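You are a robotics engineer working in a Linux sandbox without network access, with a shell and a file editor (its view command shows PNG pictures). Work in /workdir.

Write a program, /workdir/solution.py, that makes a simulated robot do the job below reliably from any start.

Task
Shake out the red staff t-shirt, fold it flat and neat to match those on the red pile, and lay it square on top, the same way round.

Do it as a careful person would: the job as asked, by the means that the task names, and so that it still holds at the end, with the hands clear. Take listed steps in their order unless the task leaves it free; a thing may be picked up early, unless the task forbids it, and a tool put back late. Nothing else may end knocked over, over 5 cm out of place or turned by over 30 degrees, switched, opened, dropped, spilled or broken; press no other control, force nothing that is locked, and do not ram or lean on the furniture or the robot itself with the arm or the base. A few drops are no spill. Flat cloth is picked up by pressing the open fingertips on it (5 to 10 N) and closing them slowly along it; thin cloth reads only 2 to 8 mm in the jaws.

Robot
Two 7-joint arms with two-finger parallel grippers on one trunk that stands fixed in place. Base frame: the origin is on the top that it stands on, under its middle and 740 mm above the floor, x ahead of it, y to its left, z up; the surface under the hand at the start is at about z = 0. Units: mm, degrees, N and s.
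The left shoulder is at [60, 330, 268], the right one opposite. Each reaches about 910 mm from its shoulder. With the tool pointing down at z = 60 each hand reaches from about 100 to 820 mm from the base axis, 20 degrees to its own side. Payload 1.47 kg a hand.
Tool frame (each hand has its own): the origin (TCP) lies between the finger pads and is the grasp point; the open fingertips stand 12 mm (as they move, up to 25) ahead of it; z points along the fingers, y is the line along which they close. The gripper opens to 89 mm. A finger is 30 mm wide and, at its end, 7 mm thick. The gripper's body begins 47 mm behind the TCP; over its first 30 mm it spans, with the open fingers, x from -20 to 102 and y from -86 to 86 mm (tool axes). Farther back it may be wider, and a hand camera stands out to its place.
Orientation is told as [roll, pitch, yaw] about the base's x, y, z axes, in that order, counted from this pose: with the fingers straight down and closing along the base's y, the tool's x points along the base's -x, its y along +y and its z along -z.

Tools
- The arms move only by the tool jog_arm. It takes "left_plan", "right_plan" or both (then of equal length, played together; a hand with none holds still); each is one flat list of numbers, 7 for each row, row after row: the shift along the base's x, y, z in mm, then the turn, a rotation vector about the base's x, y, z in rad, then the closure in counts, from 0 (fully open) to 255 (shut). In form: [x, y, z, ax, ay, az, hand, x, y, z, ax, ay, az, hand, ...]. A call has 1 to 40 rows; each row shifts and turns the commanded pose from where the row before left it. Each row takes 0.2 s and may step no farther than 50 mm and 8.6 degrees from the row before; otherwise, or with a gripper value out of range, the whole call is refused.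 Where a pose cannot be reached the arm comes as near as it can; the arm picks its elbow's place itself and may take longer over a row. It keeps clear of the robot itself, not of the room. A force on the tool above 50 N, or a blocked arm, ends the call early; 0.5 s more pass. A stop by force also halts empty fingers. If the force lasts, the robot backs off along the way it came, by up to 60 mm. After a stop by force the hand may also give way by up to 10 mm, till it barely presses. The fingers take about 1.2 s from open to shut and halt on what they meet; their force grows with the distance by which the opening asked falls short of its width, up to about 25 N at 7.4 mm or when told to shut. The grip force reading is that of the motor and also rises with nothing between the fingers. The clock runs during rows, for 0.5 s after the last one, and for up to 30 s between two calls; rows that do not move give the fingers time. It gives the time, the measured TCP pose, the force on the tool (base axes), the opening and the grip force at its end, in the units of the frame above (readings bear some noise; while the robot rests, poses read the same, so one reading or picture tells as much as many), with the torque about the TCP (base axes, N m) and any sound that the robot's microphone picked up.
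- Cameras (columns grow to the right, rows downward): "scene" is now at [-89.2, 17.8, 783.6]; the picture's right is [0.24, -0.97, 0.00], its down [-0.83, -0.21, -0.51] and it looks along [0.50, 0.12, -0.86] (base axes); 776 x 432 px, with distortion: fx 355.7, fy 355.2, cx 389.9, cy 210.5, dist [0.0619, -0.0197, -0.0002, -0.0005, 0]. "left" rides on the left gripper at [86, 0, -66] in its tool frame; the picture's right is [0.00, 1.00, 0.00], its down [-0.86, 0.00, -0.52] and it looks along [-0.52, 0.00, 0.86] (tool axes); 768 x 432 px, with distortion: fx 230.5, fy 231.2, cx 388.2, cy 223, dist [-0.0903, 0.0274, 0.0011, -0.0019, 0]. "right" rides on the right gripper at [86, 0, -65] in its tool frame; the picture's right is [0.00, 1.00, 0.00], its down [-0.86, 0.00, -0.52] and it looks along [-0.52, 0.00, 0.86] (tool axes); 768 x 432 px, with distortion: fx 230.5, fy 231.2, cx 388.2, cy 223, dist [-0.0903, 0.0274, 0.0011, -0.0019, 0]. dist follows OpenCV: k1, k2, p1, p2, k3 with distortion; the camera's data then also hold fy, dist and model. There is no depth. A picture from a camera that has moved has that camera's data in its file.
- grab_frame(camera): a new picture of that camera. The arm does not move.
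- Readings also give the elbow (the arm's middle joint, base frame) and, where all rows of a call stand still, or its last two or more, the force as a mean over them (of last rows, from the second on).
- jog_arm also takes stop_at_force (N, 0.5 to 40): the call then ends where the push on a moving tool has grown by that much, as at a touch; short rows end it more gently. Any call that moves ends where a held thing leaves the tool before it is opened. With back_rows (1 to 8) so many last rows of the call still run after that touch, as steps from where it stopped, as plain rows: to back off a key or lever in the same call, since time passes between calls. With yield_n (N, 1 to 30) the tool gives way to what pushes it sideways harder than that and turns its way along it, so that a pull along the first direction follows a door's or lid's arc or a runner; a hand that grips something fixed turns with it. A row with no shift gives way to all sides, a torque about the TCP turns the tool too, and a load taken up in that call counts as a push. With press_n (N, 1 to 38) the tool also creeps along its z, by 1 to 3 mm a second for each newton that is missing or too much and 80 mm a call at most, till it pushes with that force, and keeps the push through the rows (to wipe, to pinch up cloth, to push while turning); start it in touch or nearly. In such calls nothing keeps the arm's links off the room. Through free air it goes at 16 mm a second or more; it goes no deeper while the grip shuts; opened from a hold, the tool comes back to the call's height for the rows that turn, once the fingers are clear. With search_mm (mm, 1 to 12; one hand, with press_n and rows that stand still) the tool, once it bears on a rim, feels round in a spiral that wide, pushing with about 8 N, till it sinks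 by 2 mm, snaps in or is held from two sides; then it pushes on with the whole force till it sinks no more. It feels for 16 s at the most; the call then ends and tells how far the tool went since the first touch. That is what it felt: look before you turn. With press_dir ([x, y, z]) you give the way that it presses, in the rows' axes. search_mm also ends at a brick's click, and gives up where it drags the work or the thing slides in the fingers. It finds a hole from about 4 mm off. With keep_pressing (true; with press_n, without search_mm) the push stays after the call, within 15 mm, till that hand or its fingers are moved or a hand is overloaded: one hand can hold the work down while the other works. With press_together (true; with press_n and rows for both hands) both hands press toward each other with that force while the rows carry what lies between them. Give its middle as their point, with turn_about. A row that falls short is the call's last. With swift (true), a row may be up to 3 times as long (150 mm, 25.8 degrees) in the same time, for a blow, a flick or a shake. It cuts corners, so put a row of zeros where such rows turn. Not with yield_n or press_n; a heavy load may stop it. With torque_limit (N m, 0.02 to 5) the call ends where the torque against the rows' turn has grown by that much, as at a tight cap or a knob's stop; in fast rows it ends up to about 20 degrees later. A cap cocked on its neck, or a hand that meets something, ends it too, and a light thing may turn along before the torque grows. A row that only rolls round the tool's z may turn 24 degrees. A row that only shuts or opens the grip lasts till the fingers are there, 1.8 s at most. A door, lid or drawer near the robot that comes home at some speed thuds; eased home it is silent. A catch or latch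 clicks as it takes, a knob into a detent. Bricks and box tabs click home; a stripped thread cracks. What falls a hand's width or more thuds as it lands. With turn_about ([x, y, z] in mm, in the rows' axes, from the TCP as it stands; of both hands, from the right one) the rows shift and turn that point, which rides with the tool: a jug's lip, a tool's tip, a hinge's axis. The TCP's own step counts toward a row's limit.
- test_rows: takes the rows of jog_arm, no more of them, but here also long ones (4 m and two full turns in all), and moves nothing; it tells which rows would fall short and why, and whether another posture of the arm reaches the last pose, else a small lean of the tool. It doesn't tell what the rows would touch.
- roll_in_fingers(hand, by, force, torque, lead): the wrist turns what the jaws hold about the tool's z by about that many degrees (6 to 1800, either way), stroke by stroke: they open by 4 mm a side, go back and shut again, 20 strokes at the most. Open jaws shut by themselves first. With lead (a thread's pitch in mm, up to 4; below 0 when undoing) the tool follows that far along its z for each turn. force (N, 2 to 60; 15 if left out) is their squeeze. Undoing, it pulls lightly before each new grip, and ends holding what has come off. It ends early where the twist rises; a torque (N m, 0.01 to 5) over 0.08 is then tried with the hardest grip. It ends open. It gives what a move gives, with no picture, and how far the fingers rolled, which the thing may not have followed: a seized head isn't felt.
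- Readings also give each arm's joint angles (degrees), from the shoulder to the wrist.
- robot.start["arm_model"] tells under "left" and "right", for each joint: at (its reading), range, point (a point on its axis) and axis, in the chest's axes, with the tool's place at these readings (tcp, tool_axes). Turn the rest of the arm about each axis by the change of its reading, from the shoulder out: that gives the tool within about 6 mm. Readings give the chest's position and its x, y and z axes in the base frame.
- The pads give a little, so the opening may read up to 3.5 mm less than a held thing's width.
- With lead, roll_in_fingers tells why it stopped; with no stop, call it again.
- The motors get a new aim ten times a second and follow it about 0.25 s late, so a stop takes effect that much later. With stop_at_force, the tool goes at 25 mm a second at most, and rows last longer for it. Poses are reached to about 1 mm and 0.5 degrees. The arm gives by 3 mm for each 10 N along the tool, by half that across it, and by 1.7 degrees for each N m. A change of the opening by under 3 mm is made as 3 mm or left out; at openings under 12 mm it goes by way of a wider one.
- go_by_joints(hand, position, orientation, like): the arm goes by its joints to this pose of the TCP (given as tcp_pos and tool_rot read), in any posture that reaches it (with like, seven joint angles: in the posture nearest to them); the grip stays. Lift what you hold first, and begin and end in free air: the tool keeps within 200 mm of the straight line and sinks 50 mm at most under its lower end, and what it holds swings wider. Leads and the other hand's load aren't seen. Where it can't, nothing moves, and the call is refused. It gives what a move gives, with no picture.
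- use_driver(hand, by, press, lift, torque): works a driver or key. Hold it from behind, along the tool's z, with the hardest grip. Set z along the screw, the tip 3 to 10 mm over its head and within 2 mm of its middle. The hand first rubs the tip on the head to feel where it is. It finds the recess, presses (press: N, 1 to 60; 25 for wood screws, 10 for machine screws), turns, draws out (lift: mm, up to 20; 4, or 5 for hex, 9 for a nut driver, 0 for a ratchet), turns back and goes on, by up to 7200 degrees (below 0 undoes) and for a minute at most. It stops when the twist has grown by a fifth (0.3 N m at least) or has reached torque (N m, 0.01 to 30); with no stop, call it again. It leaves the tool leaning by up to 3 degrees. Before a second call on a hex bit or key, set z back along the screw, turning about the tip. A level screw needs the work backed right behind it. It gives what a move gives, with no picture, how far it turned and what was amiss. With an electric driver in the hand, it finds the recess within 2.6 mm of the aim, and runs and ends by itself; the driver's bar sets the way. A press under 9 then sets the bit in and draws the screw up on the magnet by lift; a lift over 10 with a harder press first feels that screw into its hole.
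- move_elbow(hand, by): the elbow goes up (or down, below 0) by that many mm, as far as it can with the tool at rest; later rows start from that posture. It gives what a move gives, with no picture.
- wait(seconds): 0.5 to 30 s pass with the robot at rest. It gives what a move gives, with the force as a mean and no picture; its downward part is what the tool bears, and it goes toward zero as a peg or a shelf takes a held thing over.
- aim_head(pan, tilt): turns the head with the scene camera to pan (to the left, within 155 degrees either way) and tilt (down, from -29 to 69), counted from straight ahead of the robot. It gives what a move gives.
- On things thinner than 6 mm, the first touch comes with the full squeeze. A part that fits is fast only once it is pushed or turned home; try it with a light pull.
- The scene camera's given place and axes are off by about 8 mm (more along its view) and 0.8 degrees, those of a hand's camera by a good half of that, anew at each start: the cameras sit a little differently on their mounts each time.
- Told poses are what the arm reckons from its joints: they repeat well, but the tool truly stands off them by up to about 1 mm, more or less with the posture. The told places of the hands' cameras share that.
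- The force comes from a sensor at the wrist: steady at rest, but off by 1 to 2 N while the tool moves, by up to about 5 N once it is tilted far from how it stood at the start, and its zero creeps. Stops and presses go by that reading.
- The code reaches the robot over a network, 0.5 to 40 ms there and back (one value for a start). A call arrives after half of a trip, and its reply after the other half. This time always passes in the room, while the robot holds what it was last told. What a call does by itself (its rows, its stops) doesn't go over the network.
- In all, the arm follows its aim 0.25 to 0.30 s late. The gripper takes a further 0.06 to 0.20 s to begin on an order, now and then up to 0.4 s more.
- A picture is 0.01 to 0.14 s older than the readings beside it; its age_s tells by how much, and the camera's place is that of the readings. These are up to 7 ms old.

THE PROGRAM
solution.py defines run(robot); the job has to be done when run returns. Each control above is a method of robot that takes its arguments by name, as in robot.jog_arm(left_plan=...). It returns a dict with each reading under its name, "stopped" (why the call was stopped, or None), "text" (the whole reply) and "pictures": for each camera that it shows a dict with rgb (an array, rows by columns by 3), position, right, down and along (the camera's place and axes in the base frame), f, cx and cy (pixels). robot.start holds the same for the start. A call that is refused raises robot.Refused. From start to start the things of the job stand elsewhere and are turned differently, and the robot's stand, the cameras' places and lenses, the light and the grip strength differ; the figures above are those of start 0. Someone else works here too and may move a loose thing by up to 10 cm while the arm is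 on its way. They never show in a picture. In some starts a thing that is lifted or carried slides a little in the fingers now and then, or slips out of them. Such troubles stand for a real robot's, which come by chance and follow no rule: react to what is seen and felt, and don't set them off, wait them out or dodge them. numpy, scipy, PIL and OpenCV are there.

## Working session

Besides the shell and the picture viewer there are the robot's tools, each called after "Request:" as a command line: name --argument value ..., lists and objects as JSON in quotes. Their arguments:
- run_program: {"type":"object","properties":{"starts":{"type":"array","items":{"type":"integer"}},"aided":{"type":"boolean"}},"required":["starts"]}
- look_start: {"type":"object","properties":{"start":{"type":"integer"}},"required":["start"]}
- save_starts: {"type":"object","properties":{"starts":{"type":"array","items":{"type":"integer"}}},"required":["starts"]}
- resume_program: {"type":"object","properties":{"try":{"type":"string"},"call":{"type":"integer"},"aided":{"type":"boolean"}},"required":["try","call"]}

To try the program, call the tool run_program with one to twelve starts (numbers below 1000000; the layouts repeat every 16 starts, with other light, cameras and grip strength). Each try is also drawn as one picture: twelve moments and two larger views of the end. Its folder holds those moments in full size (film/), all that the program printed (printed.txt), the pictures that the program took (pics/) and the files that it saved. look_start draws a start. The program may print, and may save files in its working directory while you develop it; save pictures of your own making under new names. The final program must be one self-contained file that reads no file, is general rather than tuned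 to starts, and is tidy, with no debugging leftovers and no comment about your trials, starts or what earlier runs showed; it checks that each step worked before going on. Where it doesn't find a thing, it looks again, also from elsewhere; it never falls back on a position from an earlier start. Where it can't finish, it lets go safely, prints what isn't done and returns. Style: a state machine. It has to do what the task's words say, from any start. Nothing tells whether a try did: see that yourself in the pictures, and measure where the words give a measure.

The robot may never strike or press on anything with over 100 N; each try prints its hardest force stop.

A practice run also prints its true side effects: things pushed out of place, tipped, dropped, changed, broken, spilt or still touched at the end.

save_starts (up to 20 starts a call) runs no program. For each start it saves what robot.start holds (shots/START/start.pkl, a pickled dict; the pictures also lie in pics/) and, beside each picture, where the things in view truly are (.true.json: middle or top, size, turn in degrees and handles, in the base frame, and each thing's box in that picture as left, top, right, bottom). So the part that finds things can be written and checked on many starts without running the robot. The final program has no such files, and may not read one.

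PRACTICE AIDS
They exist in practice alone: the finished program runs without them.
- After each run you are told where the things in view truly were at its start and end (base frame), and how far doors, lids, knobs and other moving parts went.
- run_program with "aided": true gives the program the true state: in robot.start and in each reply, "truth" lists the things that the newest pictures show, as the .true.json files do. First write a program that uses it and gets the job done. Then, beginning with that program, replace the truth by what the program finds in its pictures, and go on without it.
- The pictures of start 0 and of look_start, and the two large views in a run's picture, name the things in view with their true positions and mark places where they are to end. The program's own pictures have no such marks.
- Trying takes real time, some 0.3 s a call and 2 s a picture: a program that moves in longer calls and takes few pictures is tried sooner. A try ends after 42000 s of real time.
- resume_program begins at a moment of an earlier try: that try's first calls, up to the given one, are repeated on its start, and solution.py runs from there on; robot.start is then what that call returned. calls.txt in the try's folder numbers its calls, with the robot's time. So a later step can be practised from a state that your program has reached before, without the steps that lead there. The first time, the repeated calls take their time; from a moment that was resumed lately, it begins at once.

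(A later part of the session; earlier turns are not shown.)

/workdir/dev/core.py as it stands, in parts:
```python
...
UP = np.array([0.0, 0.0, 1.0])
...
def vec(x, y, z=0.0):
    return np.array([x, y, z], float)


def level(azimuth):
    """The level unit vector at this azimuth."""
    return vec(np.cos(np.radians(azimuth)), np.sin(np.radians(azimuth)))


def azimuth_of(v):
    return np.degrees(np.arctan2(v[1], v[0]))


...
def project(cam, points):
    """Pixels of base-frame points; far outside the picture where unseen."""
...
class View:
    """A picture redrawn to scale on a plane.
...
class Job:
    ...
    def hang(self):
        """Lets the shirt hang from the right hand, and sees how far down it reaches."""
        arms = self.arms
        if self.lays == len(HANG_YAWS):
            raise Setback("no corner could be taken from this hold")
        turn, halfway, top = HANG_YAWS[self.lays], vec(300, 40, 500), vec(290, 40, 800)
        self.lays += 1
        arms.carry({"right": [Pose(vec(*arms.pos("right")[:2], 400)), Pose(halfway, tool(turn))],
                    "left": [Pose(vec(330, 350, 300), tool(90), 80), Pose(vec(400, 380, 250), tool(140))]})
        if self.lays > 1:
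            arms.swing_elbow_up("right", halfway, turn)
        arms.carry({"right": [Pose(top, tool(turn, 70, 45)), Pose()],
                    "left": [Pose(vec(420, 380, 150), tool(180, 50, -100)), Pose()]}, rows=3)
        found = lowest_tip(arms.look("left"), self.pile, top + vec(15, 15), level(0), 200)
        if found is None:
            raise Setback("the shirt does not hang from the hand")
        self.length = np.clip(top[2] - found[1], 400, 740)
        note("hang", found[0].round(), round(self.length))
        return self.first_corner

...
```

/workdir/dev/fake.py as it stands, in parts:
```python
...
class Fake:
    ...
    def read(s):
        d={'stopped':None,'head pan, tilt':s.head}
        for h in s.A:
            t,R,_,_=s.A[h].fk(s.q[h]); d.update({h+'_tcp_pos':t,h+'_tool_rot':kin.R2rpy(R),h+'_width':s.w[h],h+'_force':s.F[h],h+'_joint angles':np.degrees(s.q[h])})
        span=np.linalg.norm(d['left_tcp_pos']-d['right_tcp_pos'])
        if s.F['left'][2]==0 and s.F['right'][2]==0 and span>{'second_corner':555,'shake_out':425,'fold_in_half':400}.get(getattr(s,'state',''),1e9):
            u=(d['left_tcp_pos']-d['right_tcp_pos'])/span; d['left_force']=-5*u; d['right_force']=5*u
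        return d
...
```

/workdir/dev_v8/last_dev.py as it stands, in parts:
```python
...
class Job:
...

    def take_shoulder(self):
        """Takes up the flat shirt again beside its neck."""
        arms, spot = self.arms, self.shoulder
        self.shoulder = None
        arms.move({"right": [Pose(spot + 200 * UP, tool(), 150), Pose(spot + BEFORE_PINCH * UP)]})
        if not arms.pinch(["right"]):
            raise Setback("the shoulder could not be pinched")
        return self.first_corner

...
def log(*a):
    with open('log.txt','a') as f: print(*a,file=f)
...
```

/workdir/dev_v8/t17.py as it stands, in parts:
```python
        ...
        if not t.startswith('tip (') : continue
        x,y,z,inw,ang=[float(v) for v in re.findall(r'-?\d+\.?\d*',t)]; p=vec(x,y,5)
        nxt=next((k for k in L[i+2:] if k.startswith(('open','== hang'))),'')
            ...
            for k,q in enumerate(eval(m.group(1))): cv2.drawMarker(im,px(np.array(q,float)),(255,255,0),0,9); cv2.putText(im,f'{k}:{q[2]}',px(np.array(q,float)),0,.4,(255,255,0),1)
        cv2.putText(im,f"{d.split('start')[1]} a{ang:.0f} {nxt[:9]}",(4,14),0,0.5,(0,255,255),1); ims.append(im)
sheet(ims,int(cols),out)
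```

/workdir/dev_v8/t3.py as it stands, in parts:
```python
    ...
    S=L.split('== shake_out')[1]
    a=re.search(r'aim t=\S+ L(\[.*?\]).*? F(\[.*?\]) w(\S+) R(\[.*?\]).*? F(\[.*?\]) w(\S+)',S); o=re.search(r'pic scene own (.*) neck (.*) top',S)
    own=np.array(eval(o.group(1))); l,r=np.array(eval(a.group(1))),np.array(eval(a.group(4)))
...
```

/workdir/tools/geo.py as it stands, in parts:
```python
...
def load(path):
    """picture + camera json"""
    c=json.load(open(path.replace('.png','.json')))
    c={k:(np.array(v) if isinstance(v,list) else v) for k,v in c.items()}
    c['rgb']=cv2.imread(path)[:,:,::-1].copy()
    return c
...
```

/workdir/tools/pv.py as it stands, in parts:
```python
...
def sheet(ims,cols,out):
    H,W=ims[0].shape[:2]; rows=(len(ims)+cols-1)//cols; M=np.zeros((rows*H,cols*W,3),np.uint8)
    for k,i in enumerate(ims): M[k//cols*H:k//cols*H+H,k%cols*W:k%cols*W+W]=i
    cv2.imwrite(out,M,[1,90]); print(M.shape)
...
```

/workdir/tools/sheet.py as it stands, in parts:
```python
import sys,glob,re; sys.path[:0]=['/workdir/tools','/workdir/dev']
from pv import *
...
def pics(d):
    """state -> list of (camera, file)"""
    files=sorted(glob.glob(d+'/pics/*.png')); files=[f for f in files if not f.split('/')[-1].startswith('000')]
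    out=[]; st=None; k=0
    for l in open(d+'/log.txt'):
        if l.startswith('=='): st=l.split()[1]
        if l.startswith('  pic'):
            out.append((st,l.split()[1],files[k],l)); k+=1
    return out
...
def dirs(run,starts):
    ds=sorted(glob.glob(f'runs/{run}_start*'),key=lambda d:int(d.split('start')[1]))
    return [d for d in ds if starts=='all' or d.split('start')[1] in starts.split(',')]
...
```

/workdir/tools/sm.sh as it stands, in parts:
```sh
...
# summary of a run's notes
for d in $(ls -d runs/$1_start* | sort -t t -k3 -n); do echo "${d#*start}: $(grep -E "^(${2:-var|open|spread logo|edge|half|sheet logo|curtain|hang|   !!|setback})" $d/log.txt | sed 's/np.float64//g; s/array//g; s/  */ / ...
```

View /workdir/viz/c.png

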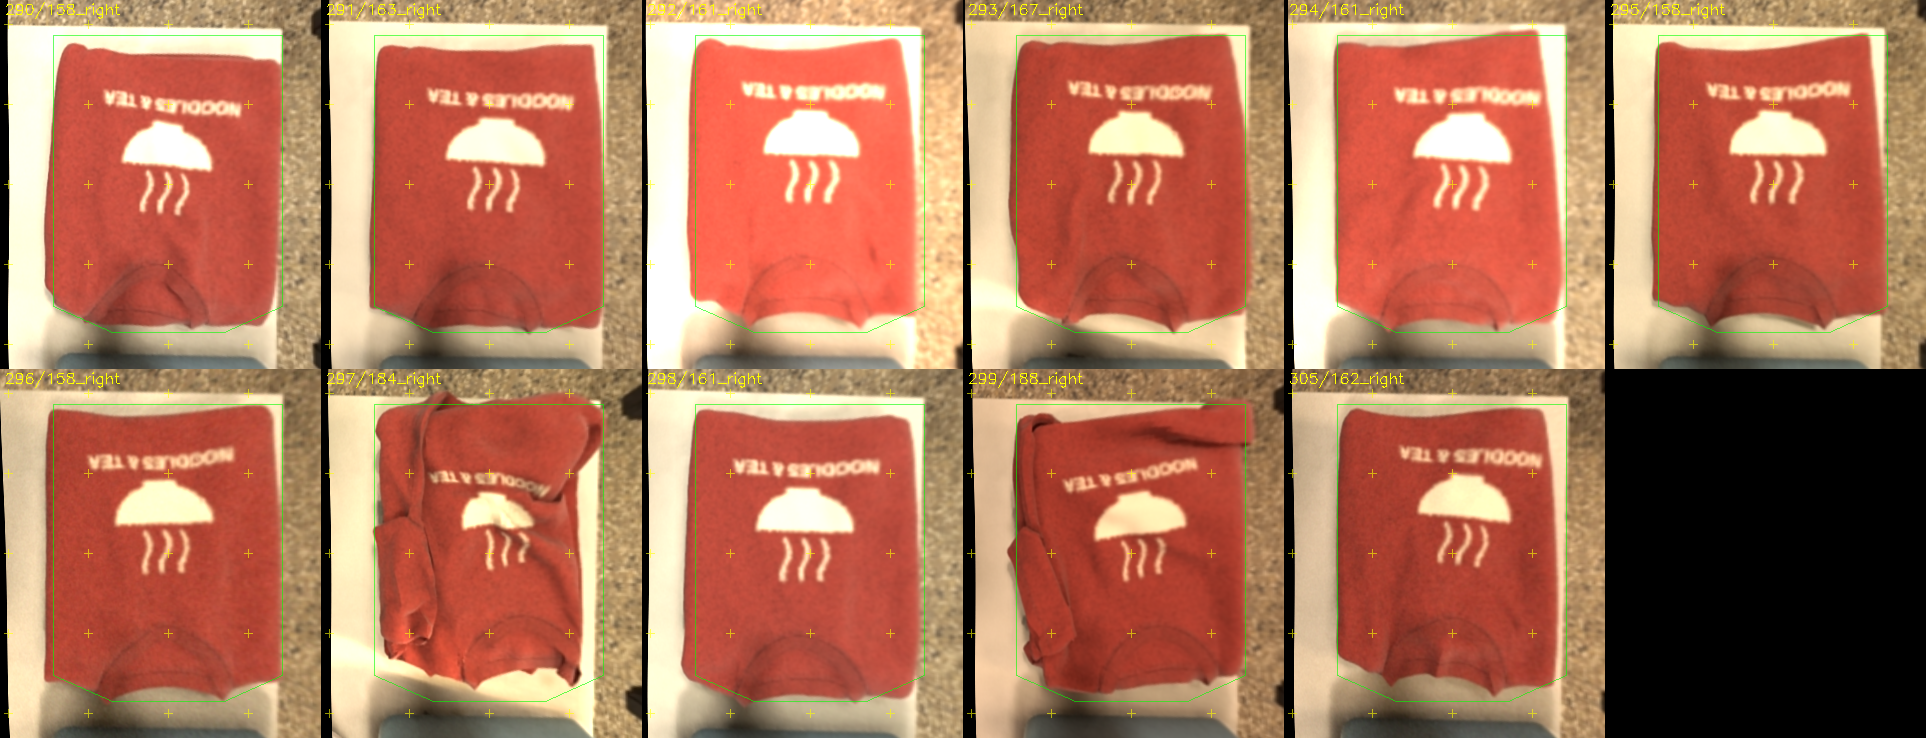

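View /workdir/viz/d.png

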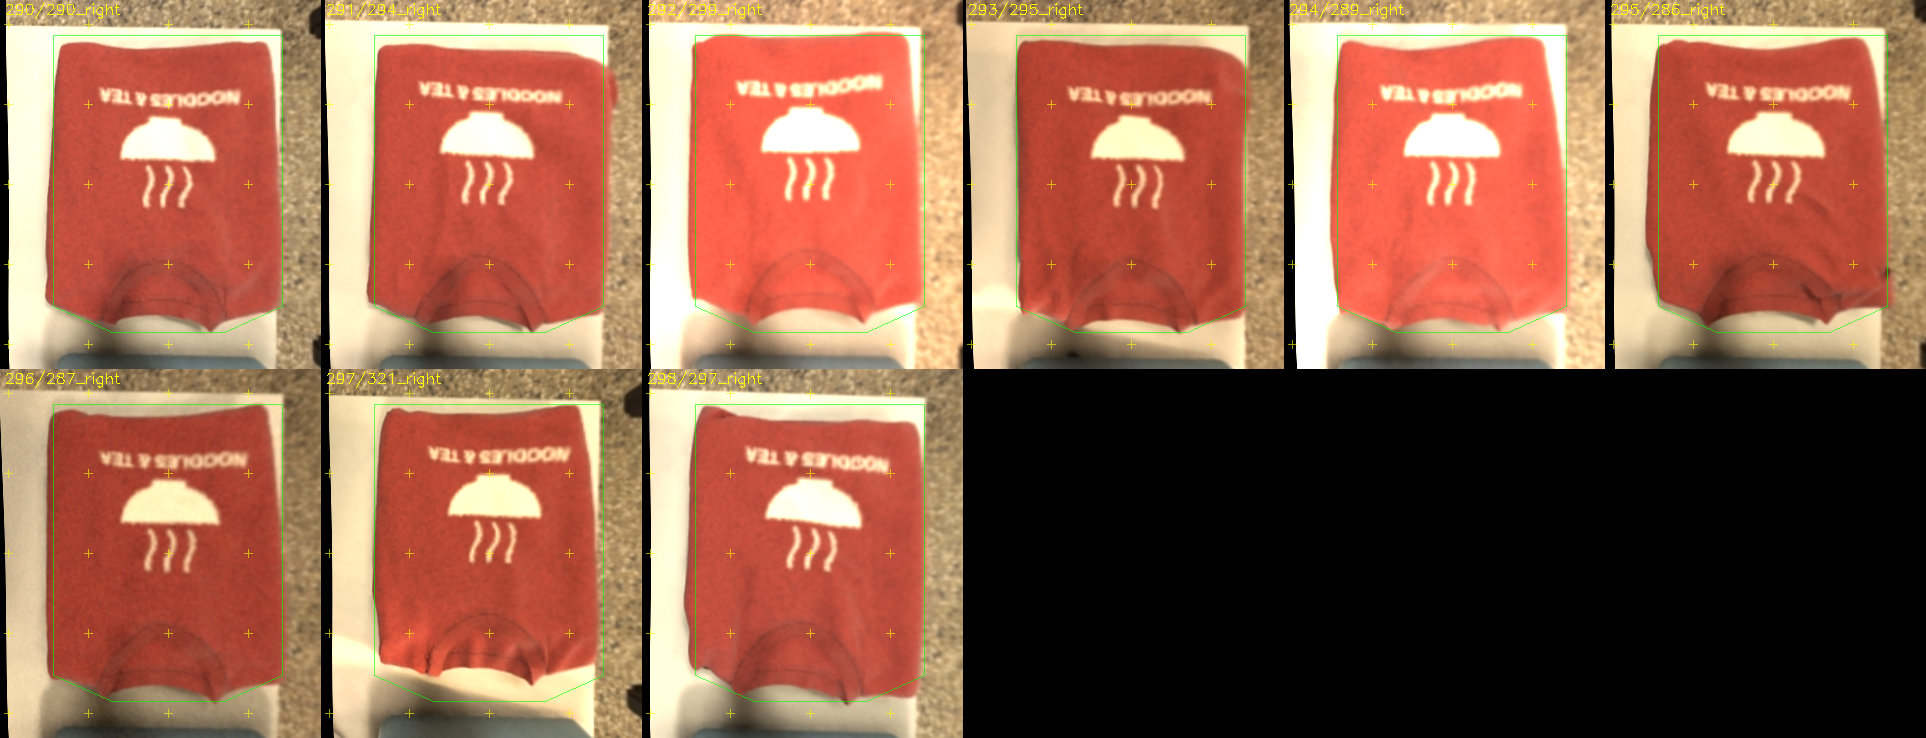

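```bash
cd /workdir && cat > dev/t19.py <<'EOF'
"""hang geometry against the angle of the first tip"""
import sys; sys.path[:0]=['/workdir/tools','/workdir/dev']
from sheet import *
rows=[]
for run in sys.argv[1:]:
  for d in dirs(run,'all'):
    try: L=open(d+'/log.txt').read().splitlines()
    except OSError: continue
    st=None; own=None; kind=None; n=0; hang=None; yaw=None; grabs=0; gy=None; gw=None; last=None
    for l in L:
        if l.startswith('=='):
            st=l.split()[1]
            if st in('take_shoulder','take_up','grab'): grabs+=1; n=0
        m=re.search(r'own (.*) neck (.*) top',l)
        if m: own=np.array(eval(m.group(1)),float); neck=np.array(eval(m.group(2)),float)
        if l.startswith('heap'): gy=l.split()[-1]
        m=re.search(r'R\[(.*?)\]\[(.*?)\] F\[.*?\] w([\d.]+)',l)
        if m: R=np.array(eval(m.group(1)),float); rot=eval(m.group(2)); w=float(m.group(3))
        if l.startswith('hang') and own is not None: hang=own.copy(); hn=neck.copy(); n+=1; HR=R.copy(); gw=w
        if l.startswith('tip (') and own is not None and st=='first_corner' and grabs==1 and hang is not None:
            v=[float(v) for v in re.findall(r'-?\d+\.?\d*',l)]
            if len(v)<5: continue
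            B,A,C,D=hang
            f=lambda p:(round(azimuth_of(p-A))%360, round(np.linalg.norm((p-A)[:2])))
            rows.append((n,v[4],f"{d[5:].replace('_start','/')} n{n} yaw{rot[2]:5d} gy{gy:>4} w{gw} a{v[4]:4.0f} Az{own[1][2]:3.0f} | B{f(B)} C{f(C)} D{f(D)} G{f(HR)} | drop {(HR[2]-hang[:,2]).astype(int)} neck {(hn-HR).astype(int)} lay B{round(azimuth_of(own[0]-own[1]))%360},{np.linalg.norm(own[0]-own[1]):.0f} C{round(azimuth_of(own[2]-own[1]))%360},{own[2][2]:.0f}"))
for r in sorted(rows): print(r[2])
EOF
python dev/t19.py 025 028 030 040 042 043
```

```text
042/274 n1 yaw  -80 gy   5 w6.8 a  71 Az 20 | B(260, 112) C(358, 28) D(269, 78) G(243, 80) | drop [489 551 386 246] neck [ 37  -3 -62] lay B253,155 C298,1
040/225 n1 yaw  -80 gy  18 w6.9 a  78 Az 22 | B(232, 121) C(61, 13) D(240, 95) G(232, 87) | drop [494 553 387 248] neck [ 37  -2 -62] lay B246,164 C300,1
043/299 n1 yaw  -79 gy  12 w6.3 a  84 Az 19 | B(262, 124) C(354, 41) D(263, 94) G(247, 79) | drop [489 551 370 247] neck [ 38   8 -68] lay B247,142 C308,1
040/228 n1 yaw  -80 gy  11 w6.0 a  86 Az 17 | B(257, 117) C(25, 17) D(265, 87) G(244, 88) | drop [492 548 389 250] neck [ 41  -1 -59] lay B254,156 C303,1
043/297 n1 yaw  -80 gy  11 w6.4 a  86 Az 16 | B(262, 107) C(351, 26) D(269, 79) G(242, 75) | drop [486 553 382 248] neck [ 41  -5 -61] lay B265,158 C304,1
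042/289 n1 yaw  -80 gy  19 w6.7 a  87 Az 15 | B(250, 121) C(51, 14) D(255, 91) G(237, 90) | drop [492 552 388 247] neck [ 31   5 -60] lay B242,164 C294,1
040/224 n1 yaw  -80 gy   0 w5.2 a  90 Az 17 | B(268, 114) C(29, 23) D(276, 82) G(244, 83) | drop [486 548 388 246] neck [ 38  19 -69] lay B260,146 C298,1
040/226 n1 yaw  -80 gy   4 w6.9 a  90 Az 21 | B(262, 113) C(351, 32) D(268, 81) G(241, 82) | drop [487 550 383 244] neck [ 31  12 -57] lay B252,132 C308,1
042/273 n1 yaw  -80 gy  19 w6.8 a  90 Az 17 | B(242, 105) C(7, 23) D(247, 84) G(235, 78) | drop [498 552 384 249] neck [ 38  -2 -61] lay B241,145 C299,1
040/241 n1 yaw  -80 gy  18 w6.4 a  95 Az 16 | B(228, 111) C(74, 19) D(231, 88) G(226, 77) | drop [494 552 383 249] neck [ 38   1 -59] lay B245,136 C306,1
043/293 n1 yaw  -80 gy   1 w6.3 a  95 Az 11 | B(257, 115) C(314, 111) D(267, 88) G(252, 95) | drop [486 550 362 252] neck [ 41   3 -70] lay B270,154 C307,6
030/178 n1 yaw  -80 gy   4 w6.5 a  96 Az 19 | B(264, 131) C(49, 9) D(272, 93) G(247, 96) | drop [486 548 388 243] neck [ 39  -2 -61] lay B253,133 C309,1
040/249 n1 yaw  -80 gy  10 w6.7 a  98 Az 17 | B(286, 88) C(4, 45) D(282, 62) G(236, 66) | drop [487 551 376 247] neck [ 30  -2 -62] lay B279,131 C310,1
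040/227 n1 yaw  -80 gy   2 w6.7 a 103 Az 12 | B(265, 109) C(54, 17) D(266, 72) G(233, 79) | drop [488 551 387 247] neck [ 39  -4 -60] lay B244,163 C297,1
043/300 n1 yaw  -79 gy  28 w6.4 a 108 Az 17 | B(247, 104) C(358, 30) D(248, 80) G(235, 74) | drop [494 549 378 247] neck [ 43  -6 -58] lay B243,130 C306,2
043/305 n1 yaw  -79 gy  18 w6.9 a 108 Az 14 | B(253, 96) C(356, 32) D(256, 81) G(243, 72) | drop [494 553 382 248] neck [ 31   7 -55] lay B248,130 C308,1
030/183 n1 yaw  -80 gy  18 w7.2 a 110 Az  4 | B(255, 113) C(291, 43) D(254, 83) G(240, 89) | drop [486 549 365 247] neck [ 31   5 -67] lay B258,135 C299,10
030/184 n1 yaw  -80 gy   1 w6.3 a 111 Az 13 | B(282, 98) C(330, 120) D(299, 75) G(268, 79) | drop [483 554 363 252] neck [ 38   4 -73] lay B288,152 C314,1
042/254 n1 yaw  -80 gy  18 w6.1 a 111 Az  3 | B(263, 106) C(330, 91) D(273, 89) G(254, 92) | drop [481 537 370 252] neck [ 50  -7 -71] lay B266,139 C306,1
042/266 n1 yaw  -80 gy  17 w7.0 a 113 Az 14 | B(234, 118) C(56, 18) D(237, 82) G(222, 72) | drop [491 553 387 246] neck [ 32  -1 -57] lay B245,162 C299,1
043/290 n1 yaw  -79 gy   4 w6.7 a 113 Az 15 | B(329, 110) C(20, 162) D(339, 103) G(319, 69) | drop [489 563 366 249] neck [ 32  -6 -59] lay B304,134 C325,1
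042/270 n1 yaw  -80 gy  15 w6.8 a 116 Az 11 | B(258, 115) C(103, 18) D(269, 82) G(239, 90) | drop [488 541 371 250] neck [ 40   2 -68] lay B240,186 C298,1
043/291 n1 yaw  -79 gy   2 w6.0 a 117 Az 12 | B(297, 120) C(323, 35) D(300, 86) G(264, 82) | drop [493 557 386 258] neck [ 39  -2 -63] lay B284,169 C301,1
042/268 n1 yaw  -79 gy  28 w6.4 a 119 Az  8 | B(305, 136) C(347, 96) D(313, 100) G(283, 83) | drop [494 558 379 253] neck [ 46  -4 -55] lay B274,139 C305,1
043/296 n1 yaw  -80 gy   1 w6.9 a 119 Az  3 | B(261, 122) C(283, 74) D(258, 90) G(244, 86) | drop [479 542 366 251] neck [ 33   0 -68] lay B267,155 C297,1
030/177 n1 yaw  -79 gy  19 w6.8 a 123 Az 18 | B(244, 109) C(36, 19) D(252, 90) G(242, 84) | drop [498 553 386 251] neck [ 39  -3 -58] lay B238,126 C305,1
030/181 n1 yaw  -80 gy   1 w6.4 a 123 Az 16 | B(255, 122) C(350, 17) D(260, 87) G(236, 89) | drop [489 550 388 245] neck [ 32   2 -62] lay B253,170 C297,1
042/250 n1 yaw  -80 gy  16 w5.5 a 123 Az  7 | B(252, 141) C(290, 83) D(260, 98) G(248, 96) | drop [482 547 369 252] neck [ 32  11 -59] lay B256,166 C294,1
043/298 n1 yaw  -80 gy  16 w6.5 a 124 Az 12 | B(239, 122) C(74, 18) D(238, 93) G(226, 80) | drop [492 552 384 246] neck [ 38  -3 -60] lay B242,160 C296,1
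030/179 n1 yaw  -80 gy   1 w5.5 a 125 Az 16 | B(274, 96) C(343, 27) D(281, 64) G(242, 72) | drop [490 552 387 249] neck [ 35  16 -57] lay B273,161 C300,1
040/220 n1 yaw  -80 gy  26 w6.8 a 125 Az  3 | B(235, 140) C(290, 67) D(244, 113) G(242, 100) | drop [497 547 362 256] neck [ 34   8 -66] lay B240,154 C297,1
030/185 n1 yaw  -80 gy  11 w6.0 a 127 Az 13 | B(293, 89) C(322, 46) D(292, 61) G(255, 70) | drop [494 559 375 256] neck [ 32  12 -73] lay B282,160 C300,5
040/246 n1 yaw  -80 gy  33 w6.3 a 127 Az 12 | B(240, 116) C(74, 19) D(246, 84) G(233, 81) | drop [492 547 379 247] neck [ 39   0 -56] lay B241,169 C298,1
030/186 n1 yaw  -80 gy  18 w6.7 a 133 Az  4 | B(250, 129) C(281, 57) D(257, 89) G(243, 87) | drop [482 547 372 248] neck [ 42  -9 -62] lay B257,150 C297,1
043/292 n1 yaw  -80 gy  12 w6.3 a 134 Az  3 | B(242, 122) C(291, 50) D(250, 98) G(243, 93) | drop [495 553 376 258] neck [ 35  -7 -62] lay B253,137 C296,1
043/295 n1 yaw  -80 gy  19 w6.8 a 135 Az  3 | B(280, 115) C(341, 96) D(290, 83) G(256, 71) | drop [481 546 368 247] neck [ 41   2 -71] lay B268,125 C309,1
030/182 n1 yaw  -79 gy  32 w6.6 a 136 Az  3 | B(243, 128) C(279, 50) D(247, 106) G(239, 96) | drop [493 546 361 255] neck [ 25   6 -67] lay B247,137 C301,1
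030/187 n1 yaw  -80 gy  13 w6.0 a 137 Az  3 | B(332, 90) C(24, 93) D(332, 61) G(261, 59) | drop [482 552 377 250] neck [ 39  -1 -62] lay B312,179 C317,1
030/180 n1 yaw  -80 gy  12 w6.4 a 145 Az  3 | B(238, 130) C(300, 59) D(241, 102) G(237, 81) | drop [490 552 378 246] neck [ 42  -8 -56] lay B251,165 C302,1
042/252 n1 yaw  -79 gy  28 w6.7 a 147 Az  3 | B(258, 116) C(312, 63) D(264, 87) G(249, 90) | drop [493 553 372 250] neck [ 43  -4 -57] lay B258,139 C305,5
042/265 n1 yaw  -80 gy  11 w6.1 a 147 Az  3 | B(247, 128) C(282, 60) D(248, 99) G(244, 88) | drop [487 553 373 246] neck [ 46  -6 -57] lay B258,139 C296,1
040/234 n1 yaw  -80 gy  16 w6.4 a 148 Az  3 | B(245, 131) C(299, 55) D(252, 99) G(244, 85) | drop [490 551 373 250] neck [ 38   0 -57] lay B254,158 C303,1
030/176 n1 yaw  -80 gy   0 w6.8 a 149 Az  5 | B(231, 115) C(328, 28) D(234, 86) G(230, 74) | drop [487 549 379 247] neck [ 43  -7 -59] lay B251,139 C305,1
042/284 n1 yaw  -80 gy  27 w6.0 a 155 Az  3 | B(252, 128) C(311, 41) D(255, 91) G(249, 91) | drop [494 555 380 259] neck [ 32  -5 -58] lay B247,145 C296,15
042/257 n1 yaw  -80 gy  20 w7.3 a 157 Az  7 | B(269, 104) C(316, 60) D(272, 81) G(248, 87) | drop [497 557 382 250] neck [ 40  -5 -60] lay B264,130 C305,2
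040/242 n1 yaw  -80 gy   4 w6.0 a 160 Az  3 | B(230, 130) C(283, 39) D(238, 90) G(235, 83) | drop [489 549 377 257] neck [ 33  -1 -61] lay B243,148 C300,2
040/245 n1 yaw  -80 gy   1 w7.5 a 164 Az 10 | B(277, 100) C(323, 104) D(279, 77) G(254, 91) | drop [488 551 365 252] neck [ 30  -6 -61] lay B280,144 C306,3
043/294 n1 yaw  -80 gy  33 w6.5 a 174 Az  8 | B(254, 143) C(285, 60) D(255, 107) G(243, 104) | drop [486 547 363 249] neck [ 33   1 -65] lay B252,141 C299,3
040/225 n2 yaw -110 gy  18 w6.3 a  81 Az 19 | B(222, 144) C(308, 36) D(234, 110) G(232, 108) | drop [495 556 384 241] neck [ 28  15 -64] lay B239,177 C298,1
040/226 n2 yaw -110 gy   4 w6.3 a  86 Az 15 | B(229, 130) C(314, 49) D(245, 99) G(239, 105) | drop [495 556 379 244] neck [ 26  15 -63] lay B236,169 C303,1
040/224 n2 yaw -110 gy   0 w5.2 a  87 Az 16 | B(226, 126) C(10, 28) D(252, 89) G(234, 103) | drop [489 551 382 239] neck [ 21  16 -69] lay B240,163 C306,1
043/297 n2 yaw -115 gy  11 w6.1 a  87 Az 20 | B(222, 86) C(319, 18) D(226, 105) G(224, 102) | drop [490 554 379 243] neck [ 30   4 -65] lay B257,116 C307,1
040/228 n2 yaw -110 gy  11 w6.0 a  88 Az 13 | B(237, 130) C(348, 14) D(250, 99) G(236, 107) | drop [495 554 382 243] neck [ 20  14 -66] lay B243,179 C302,1
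040/249 n2 yaw -110 gy  10 w6.7 a  97 Az 14 | B(243, 89) C(346, 66) D(256, 75) G(244, 72) | drop [494 557 374 245] neck [  9  10 -66] lay B261,118 C308,2
043/299 n2 yaw -115 gy  12 w6.3 a  98 Az 13 | B(213, 96) C(329, 29) D(214, 107) G(226, 105) | drop [491 546 371 242] neck [ 15  18 -70] lay B238,130 C308,1
042/273 n2 yaw -110 gy  19 w6.4 a  99 Az 12 | B(220, 127) C(315, 24) D(230, 100) G(227, 101) | drop [501 558 384 242] neck [ 29   5 -60] lay B237,149 C304,1
043/293 n2 yaw -114 gy   1 w6.3 a 104 Az  9 | B(228, 111) C(283, 114) D(217, 101) G(242, 106) | drop [486 548 370 243] neck [ 26  16 -79] lay B253,122 C296,1
043/300 n2 yaw -115 gy  28 w6.0 a 108 Az 19 | B(207, 131) C(224, 88) D(233, 95) G(223, 105) | drop [496 556 378 235] neck [ 21   9 -70] lay B230,134 C290,1
030/178 n2 yaw -110 gy   4 w5.9 a 109 Az 14 | B(223, 121) C(324, 31) D(242, 103) G(236, 105) | drop [488 551 383 241] neck [ 20  12 -69] lay B239,184 C292,1
040/227 n2 yaw -110 gy   2 w6.3 a 110 Az  9 | B(219, 120) C(303, 37) D(226, 109) G(232, 104) | drop [494 554 389 245] neck [ 19  12 -70] lay B234,162 C296,1
042/289 n2 yaw -110 gy  19 w6.4 a 113 Az 16 | B(225, 134) C(321, 35) D(237, 105) G(233, 106) | drop [500 557 386 245] neck [ 17  11 -67] lay B231,172 C295,1
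040/241 n2 yaw -110 gy  18 w6.0 a 141 Az 12 | B(210, 128) C(8, 7) D(216, 102) G(219, 102) | drop [501 556 380 245] neck [ 24  17 -61] lay B226,150 C298,1
042/274 n2 yaw -109 gy   5 w6.5 a 170 Az 11 | B(220, 127) C(299, 46) D(237, 108) G(237, 105) | drop [494 552 384 243] neck [ 21  13 -69] lay B221,192 C285,1
040/228 n3 yaw  -55 gy  11 w5.5 a  82 Az 14 | B(264, 152) C(319, 57) D(270, 115) G(256, 98) | drop [512 574 394 255] neck [ 48  -3 -52] lay B251,168 C304,1
040/224 n3 yaw  -55 gy   0 w5.2 a  89 Az 22 | B(285, 135) C(349, 43) D(287, 101) G(261, 90) | drop [505 573 394 251] neck [ 31   5 -67] lay B266,132 C307,1
042/273 n3 yaw  -54 gy  19 w6.0 a  92 Az 14 | B(287, 132) C(342, 60) D(285, 108) G(268, 87) | drop [514 578 391 252] neck [ 45  -3 -52] lay B271,143 C306,1
040/225 n3 yaw  -55 gy  18 w5.9 a  96 Az 13 | B(275, 136) C(331, 50) D(276, 107) G(261, 87) | drop [512 578 395 253] neck [ 43  -4 -52] lay B267,179 C305,1
040/226 n3 yaw  -55 gy   4 w5.9 a 101 Az 14 | B(269, 139) C(326, 63) D(274, 105) G(256, 97) | drop [512 576 390 253] neck [ 39   2 -52] lay B256,150 C305,1
040/249 n3 yaw  -55 gy  10 w6.4 a 107 Az 13 | B(291, 119) C(0, 76) D(285, 91) G(264, 74) | drop [511 577 385 253] neck [ 47  -4 -57] lay B292,139 C322,1
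043/297 n3 yaw -145 gy  11 w6.1 a 127 Az  2 | B(166, 82) C(259, 58) D(174, 108) G(199, 87) | drop [488 551 383 234] neck [ 10  13 -70] lay B245,50 C298,1
043/299 n3 yaw -145 gy  12 w6.3 a 147 Az  2 | B(127, 99) C(240, 58) D(131, 111) G(185, 55) | drop [483 545 378 226] neck [  6  42 -65] lay B164,40 C295,11
043/299 n4 yaw  -55 gy  12 w5.9 a 103 Az  3 | B(305, 39) C(38, 95) D(16, 66) G(275, 12) | drop [516 579 382 245] neck [ 41  13 -70] lay B296,75 C319,1
040/224 n4 yaw  -80 gy   0 w4.9 a 115 Az  9 | B(266, 125) C(317, 67) D(313, 105) G(267, 93) | drop [501 568 389 238] neck [ 34   9 -79] lay B251,160 C299,1
043/297 n4 yaw  -55 gy  11 w5.1 a 149 Az  3 | B(317, 76) C(45, 68) D(337, 72) G(260, 39) | drop [510 583 385 247] neck [ 61   0 -52] lay B293,140 C313,1
042/273 n4 yaw  -79 gy  19 w4.8 a 151 Az  4 | B(234, 133) C(243, 76) D(256, 87) G(235, 102) | drop [508 571 389 245] neck [ 43   1 -60] lay B252,123 C297,1
```

```bash
cd /workdir && for d in runs/025_* runs/028_* runs/030_*; do echo -n "${d#runs/}: "; awk '/^== first_corner/{f=1} /^== second_corner/{if(f){print last; f=0}} /^jog/{match($0,/w[0-9.]+/); last=substr($0,RSTART,RLENGTH)} /^tip|^curtain|^open|^edge|^setback|^spread logo|^half|^packet/{print}' $d/log.txt | sed 's/array//g; s/np.float64//g' | tr '\n' ' ' | tr -s ' ' | cut -c1-330; echo; done
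```

```text
025_start160: tip [252. 134. 5.] -54 w3.9 curtain 575 (([425., 20., 280.]), 'depth', 332) tip [206. 24. 5.] -12 open 434 1.0 True spread logo 59 102 edge 244 half 214 packet [4. 2.] 12 1 overhang 10 logo [20. 11.] 

025_start161: tip [232. 153. 5.] -57 w3.7 curtain 555 (([425., 30., 257.]), 'depth', 356) tip [231. 42. 5.] -16 open 395 1.0 True spread logo 65 167 edge 187 half 195 packet [-5. 0.] 14 3 overhang 12 logo [29. -1.] 

025_start162: tip [202. 134. 5.] -63 w3.5 curtain 590 (([425., 19., 278.]), 'depth', 334) tip [223. 14. 5.] -12 open 447 1.0 True spread logo 68 106 edge 241 half 214 packet [-0. 1.] 10 0 overhang 5 logo [14. 2.] 

025_start163: tip [236. 145. 5.] -55 w4.7 curtain 555 (([425., 51., 278.]), 'depth', 335) tip [233. 16. 5.] -16 open 395 1.0 True spread logo 54 155 edge 188 half 201 packet [2. 7.] 22 9 overhang 12 logo [20. 0.] 

025_start166: tip [249. 177. 5.] -70 w3.6 curtain 555 (([425., 24., 273.]), 'depth', 340) tip [215. 34. 5.] -24 open 408 1.0 True spread logo 58 92 edge 252 half 215 packet [-3. 5.] 15 -1 overhang 11 logo [24. 5.] 

025_start167: tip [268. 149. 5.] -74 w3.7 curtain 598 (([425., 20., 271.]), 'depth', 340) tip [230. 28. 5.] -11 open 447 1.0 True spread logo 55 135 edge 218 half 220 packet [-3. 7.] 8 1 overhang 7 logo [17. -1.] 

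025_start169: tip [231. 160. 5.] -62 w3.6 curtain 569 (([425., 7., 274.]), 'depth', 338) tip [217. 38. 5.] -11 open 434 1.0 True spread logo 61 115 edge 242 half 215 packet [ 3. -3.] 13 18 overhang 12 logo [19. 2.] 

025_start170: tip [252. 165. 5.] -64 w3.6 curtain 575 (([425., 11., 292.]), 'depth', 320) tip [226. 55. 5.] -22 open 408 1.0 True spread logo 42 139 edge 222 half 218 packet [-5. 9.] 10 -1 overhang 10 logo [14. 1.] 

025_start172: tip [211. 96. 5.] -49 w4.1 curtain 555 (([425., 106., 371.]), 'depth', 242) 

025_start173: tip [287. 123. 5.] -66 w4.0 curtain 561 (([425., 23., 273.]), 'depth', 340) tip [226. 45. 5.] -19 open 408 1.0 True spread logo 59 151 edge 195 half 209 packet [-8. 0.] 8 4 overhang 12 logo [8. 3.] 

025_start174: tip [284. 143. 5.] -66 w3.5 curtain 581 (([425., 46., 276.]), 'depth', 336) tip [228. 21. 5.] -15 open 421 1.0 True spread logo 53 138 edge 216 half 214 packet [5. 4.] 3 0 overhang 6 logo [23. 2.] 

025_start175: tip [298. 154. 5.] -69 w3.2 curtain 589 (([425., 14., 283.]), 'depth', 328) tip [220. 44. 5.] -18 open 434 1.0 True spread logo 61 133 edge 200 half 206 packet [ 5. -1.] 8 2 overhang 9 logo [25. 1.] 

028_start160: tip [233. 121. 5.] -49 w4.5 curtain 555 (([425., 70., 309.]), 'depth', 304) tip [228. 24. 5.] -16 open 392 1.0 True spread logo 53 146 edge 203 half 215 packet [2. 5.] 6 5 overhang 7 logo [ 9. -9.] 

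028_start161: tip [232. 148. 5.] -54 w3.7 curtain 555 (([425., 37., 290.]), 'depth', 323) tip [227. 29. 5.] -12 open 408 1.0 True spread logo 72 132 edge 181 half 188 packet [-3. 5.] 16 13 overhang 12 logo [20. -1.] 

028_start162: tip [290. 157. 5.] -68 w3.1 curtain 578 (([425., 25., 272.]), 'depth', 340) tip [228. 17. 5.] -12 open 468 1.0 True spread logo 60 115 edge 225 half 222 packet [-13. 0.] 6 6 overhang 16 logo [ 3. -7.] 

028_start163: tip [296. 140. 5.] -61 w3.7 curtain 555 (([425., 49., 251.]), 'depth', 362) tip [246. 16. 5.] -17 open 428 1.0 True spread logo 52 139 edge 214 half 209 packet [-1. 3.] 10 9 overhang 8 logo [ 8. -0.] 

028_start166: tip [303. 157. 5.] -74 w3.2 curtain 575 (([425., 30., 266.]), 'depth', 347) tip [228. 28. 5.] -15 open 438 1.0 True spread logo 49 139 edge 226 half 215 packet [-6. 8.] 9 -3 overhang 10 logo [9. 5.] 

028_start167: tip [248. 162. 5.] -69 w3.2 curtain 598 (([425., 13., 260.]), 'depth', 351) tip [230. 34. 5.] -10 open 468 1.0 True spread logo 39 116 edge 226 half 226 packet [-3. 4.] 6 14 overhang 11 logo [11. 0.] 

028_start169: tip [189. 138. 5.] -60 w3.1 curtain 572 (([425., 9., 272.]), 'depth', 341) tip [224. 42. 5.] -14 open 468 1.0 True spread logo 59 124 edge 234 half 215 packet [-5. 5.] 19 -5 overhang 15 logo [13. -5.] 

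028_start170: tip [269. 149. 5.] -67 w4.1 curtain 555 (([425., 29., 285.]), 'depth', 328) tip [225. 44. 5.] -17 open 428 1.0 True spread logo 43 172 edge 161 half 183 packet [ 4. 15.] 23 4 overhang 17 logo [15. -3.] 

028_start172: tip [266. 147. 5.] -77 w3.2 curtain 575 (([425., 14., 289.]), 'depth', 323) tip [211. 32. 5.] -11 open 448 1.0 True spread logo 32 147 edge 223 half 212 packet [-5. 9.] 12 -7 overhang 11 logo [ 8. -6.] 

028_start173: tip [229. 119. 5.] -48 w6.8 curtain 501 (([425., 128., 355.]), 'depth', 261) tip [265. 38. 5.] -28 setback the shirt slipped out of the fingers 

028_start174: tip [232. 163. 5.] -70 w3.2 curtain 598 (([425., 12., 278.]), 'depth', 334) tip [216. 28. 5.] -16 setback the shirt slipped out of the fingers 

028_start175: tip [304. 158. 5.] -78 w2.8 curtain 569 (([425., 16., 254.]), 'depth', 358) tip [231. 41. 5.] -18 open 438 1.0 True spread logo 36 152 edge 218 half 215 packet [-8. 6.] 9 0 overhang 13 logo [11. -6.] 

030_start176: tip (([264., 140., 5.]), -60, 149) w4.8 curtain 569 (([425., 25., 242.]), 'depth', 370) tip (([244., 34., 5.]), -12, 103) open 456 1.0 True spread logo 44 129 edge 232 half 213 packet [5. 4.] 8 2 overhang 9 logo [22. -5.] 

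030_start177: tip (([270., 147., 5.]), -69, 123) w4.9 curtain 520 (([425., 73., 257.]), 'depth', 357) tip (([233., 23., 5.]), -18, 98) open 396 0.97 True spread logo 34 138 edge 192 half 213 packet [-7. 6.] -11 -1 overhang 6 logo [-5. -7.] 

030_start178: tip (([295., 138., 5.]), -82, 96) tip (([329., 155., 5.]), -78, 109) w4.3 curtain 535 (([425., 58., 268.]), 'depth', 346) tip (([211., -6., 5.]), -13, 110) open 446 1.0 True spread logo 50 136 edge 229 half 214 packet [-10. 7.] 24 9 overhang 22 logo [ 8. -6.] 

030_start179: tip (([280., 148., 5.]), -65, 125) w3.1 curtain 578 (([425., 26., 246.]), 'depth', 366) tip (([236., 12., 5.]), -9, 110) open 456 1.0 True spread logo 66 104 edge 244 half 211 packet [4. 6.] 7 10 overhang 11 logo [25. 7.] 

030_start180: tip (([258., 150., 5.]), -64, 145) w4.8 curtain 526 (([425., 44., 250.]), 'depth', 364) tip (([234., 24., 5.]), -15, 112) open 436 1.0 True spread logo 32 131 edge 219 half 211 packet [1. 9.] 12 1 overhang 9 logo [18. 1.] 

030_start181: tip (([299., 151., 5.]), -68, 123) w4.0 curtain 543 (([425., 55., 248.]), 'depth', 365) tip (([243., 10., 5.]), -16, 112) open 446 1.0 True spread logo 48 134 edge 224 half 218 packet [7. 3.] 11 18 overhang 12 logo [18. 4.] 

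030_start182: tip (([251., 158., 5.]), -67, 136) w3.9 curtain 537 (([425., 53., 244.]), 'depth', 369) tip (([240., 21., 5.]), -17, 111) open 426 1.0 True spread logo 47 116 edge 217 half 214 packet [5. 9.] 9 9 overhang 14 logo [30. 5.] 

030_start183: tip (([237., 164., 5.]), -69, 110) w4.2 curtain 543 (([425., 55., 271.]), 'depth', 342) tip (([221., 5., 5.]), -13, 113) open 436 1.0 True spread logo 37 116 edge 245 half 210 packet [ 5. -1.] 17 18 overhang 13 logo [33. 4.] 

030_start184: tip (([197., 152., 5.]), -68, 111) w4.4 curtain 540 (([425., 20., 260.]), 'depth', 354) tip (([221., 34., 5.]), -14, 107) open 446 1.0 True spread logo 47 112 edge 228 half 218 packet [6. 9.] 5 3 overhang 10 logo [33. -8.] 

030_start185: tip (([241., 150., 5.]), -76, 127) w3.6 curtain 564 (([425., 36., 266.]), 'depth', 347) tip (([225., 23., 5.]), -15, 115) open 446 1.0 True spread logo 57 104 edge 242 half 212 packet [5. 3.] 11 8 overhang 10 logo [22. 4.] 

030_start186: tip (([238., 154., 5.]), -70, 133) w4.1 curtain 523 (([425., 54., 272.]), 'depth', 343) tip (([217., 26., 5.]), -18, 107) open 426 1.0 True spread logo 51 129 edge 217 half 214 packet [3. 7.] 7 20 overhang 16 logo [24. 3.] 

030_start187: tip (([217., 146., 5.]), -60, 137) w4.8 curtain 555 (([425., 34., 265.]), 'depth', 348) tip (([220., 23., 5.]), -14, 112) open 456 1.0 True spread logo 54 122 edge 236 half 211 packet [7. 5.] 4 10 overhang 10 logo [28. 2.] 
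```

```bash
cd /workdir && cat > dev/t20.py <<'EOF'
"""hang (left cam), lay (scene), tip (left cam) side by side"""
import sys; sys.path[:0]=['/workdir/tools','/workdir/dev']
from sheet import *
out,run,starts=sys.argv[1:4]; k=int(sys.argv[4]) if len(sys.argv)>4 else 0; ims=[]
for d in dirs(run,starts):
    P=pics(d); P=list(P)
    get=lambda s,c:[p for p in P if p[0]==s and p[1]==c][k]
    def mark(im,v,l,px):
        m=re.search(r'own (.*) neck',l)
        if m:
            for j,q in enumerate(eval(m.group(1))):
                u=px(np.array(q,float)); cv2.drawMarker(im,u,(255,255,0),0,7); cv2.putText(im,'BACD'[j],u,0,.45,(255,255,0),1)
    row=[]
    for (s,c),box,z in ((('hang','left'),(284,0,492,330),1.4),(('first_corner','scene'),(300,190,560,400),2.2),(('first_corner','left'),(150,130,620,432),1.53)):
        _,_,f,l=get(s,c); cam=load(f); im=cam['rgb'][box[1]:box[3],box[0]:box[2],::-1]
        im=cv2.resize(np.clip(im*1.5,0,255).astype(np.uint8),None,fx=z,fy=z,interpolation=cv2.INTER_CUBIC)
        mark(im,None,l,lambda q:tuple(int(x) for x in np.clip((project(cam,q)-box[:2])*z,-999,9999)))
        row.append(im[:460])
    im=np.hstack(row); cv2.putText(im,d.split('start')[1],(4,14),0,0.5,(0,255,255),1); ims.append(im)
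sheet(ims,1,out)
EOF
python dev/t20.py viz/a.png 043 297,299,305,292
```

```text
(1840, 1582, 3)
```

View /workdir/viz/a.png

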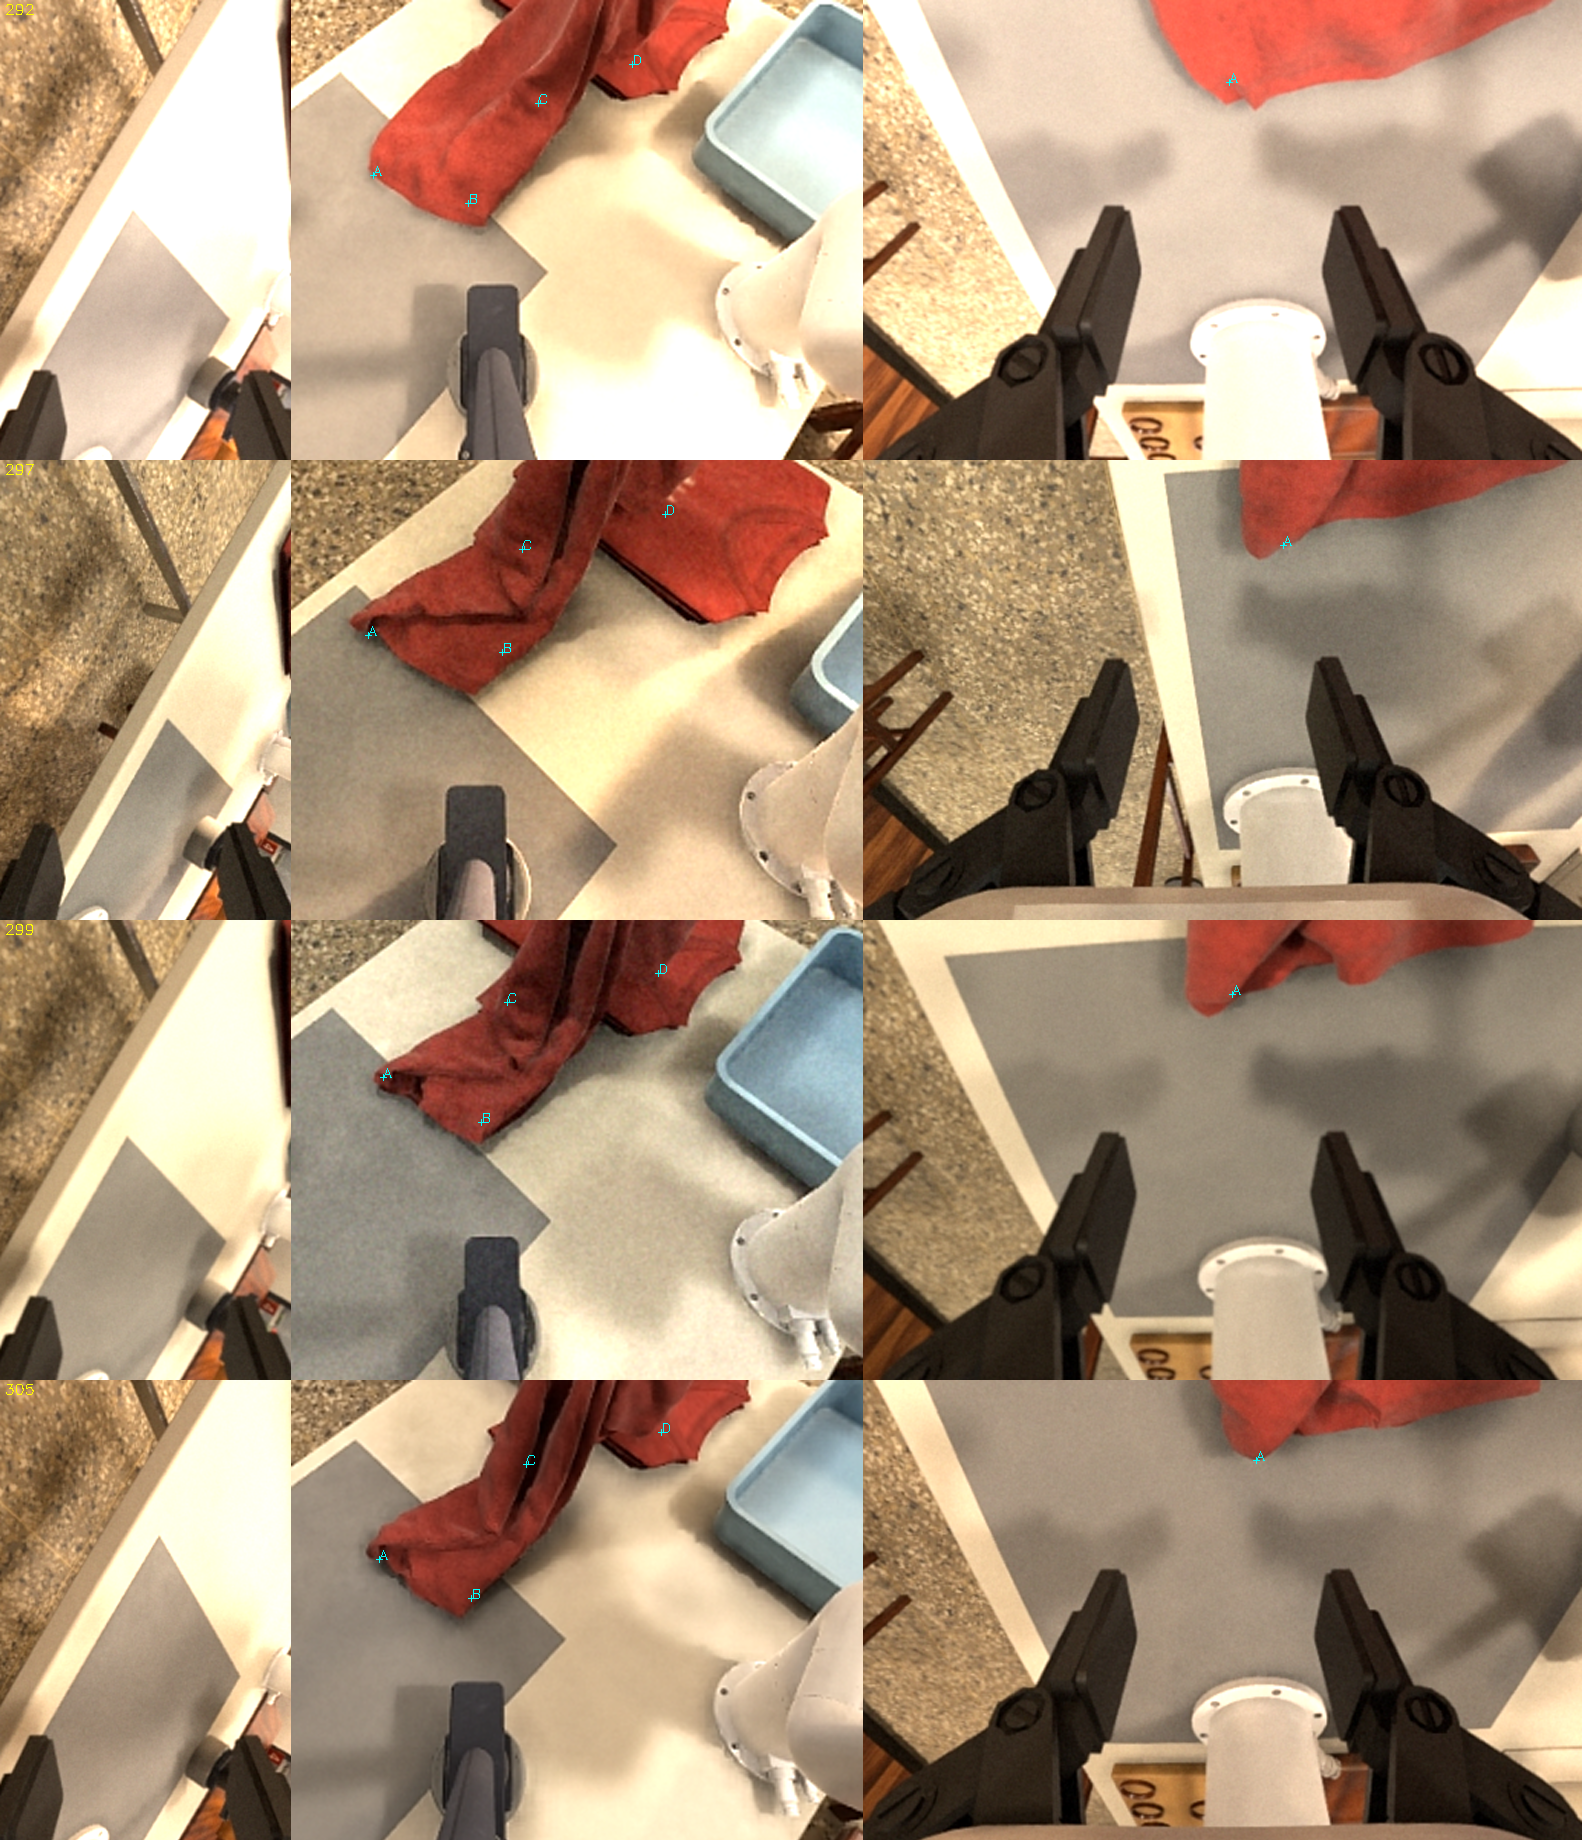

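```bash
cd /workdir && cat > dev/t21.py <<'EOF'
"""the hanging shirt, redrawn upright from the left camera"""
import sys; sys.path[:0]=['/workdir/tools','/workdir/dev']
from sheet import *
out=sys.argv[1]; k=int(sys.argv[2]); ims=[]
for run in sys.argv[3:]:
  for d in dirs(run,'all'):
    P=list(pics(d)); H=[p for p in P if p[0]=='hang' and p[1]=='left']
    if len(H)<=k: continue
    _,_,f,l=H[k]; L=open(d+'/log.txt').read().splitlines(); i=L.index(l.rstrip('\n'))
    t=next(x for x in L[i:] if x.startswith('tip')); ang=float(re.findall(r'-?\d+\.?\d*',t)[-1])
    v=View(load(f),vec(305,55,500),-UP,level(0),(280,110),0.9); im=np.clip((v.rgb-4)*2.2,0,255).astype(np.uint8)[:,:,::-1].copy()
    cv2.putText(im,f"{d.split('start')[1]} a{ang:.0f}",(4,14),0,0.5,(255,0,0),1); ims.append((ang,len(ims),im))
sheet([i[2] for i in sorted(ims)],8,out)
EOF
python dev/t21.py viz/a.png 0 042 043
```

```text
(1869, 1960, 3)
```

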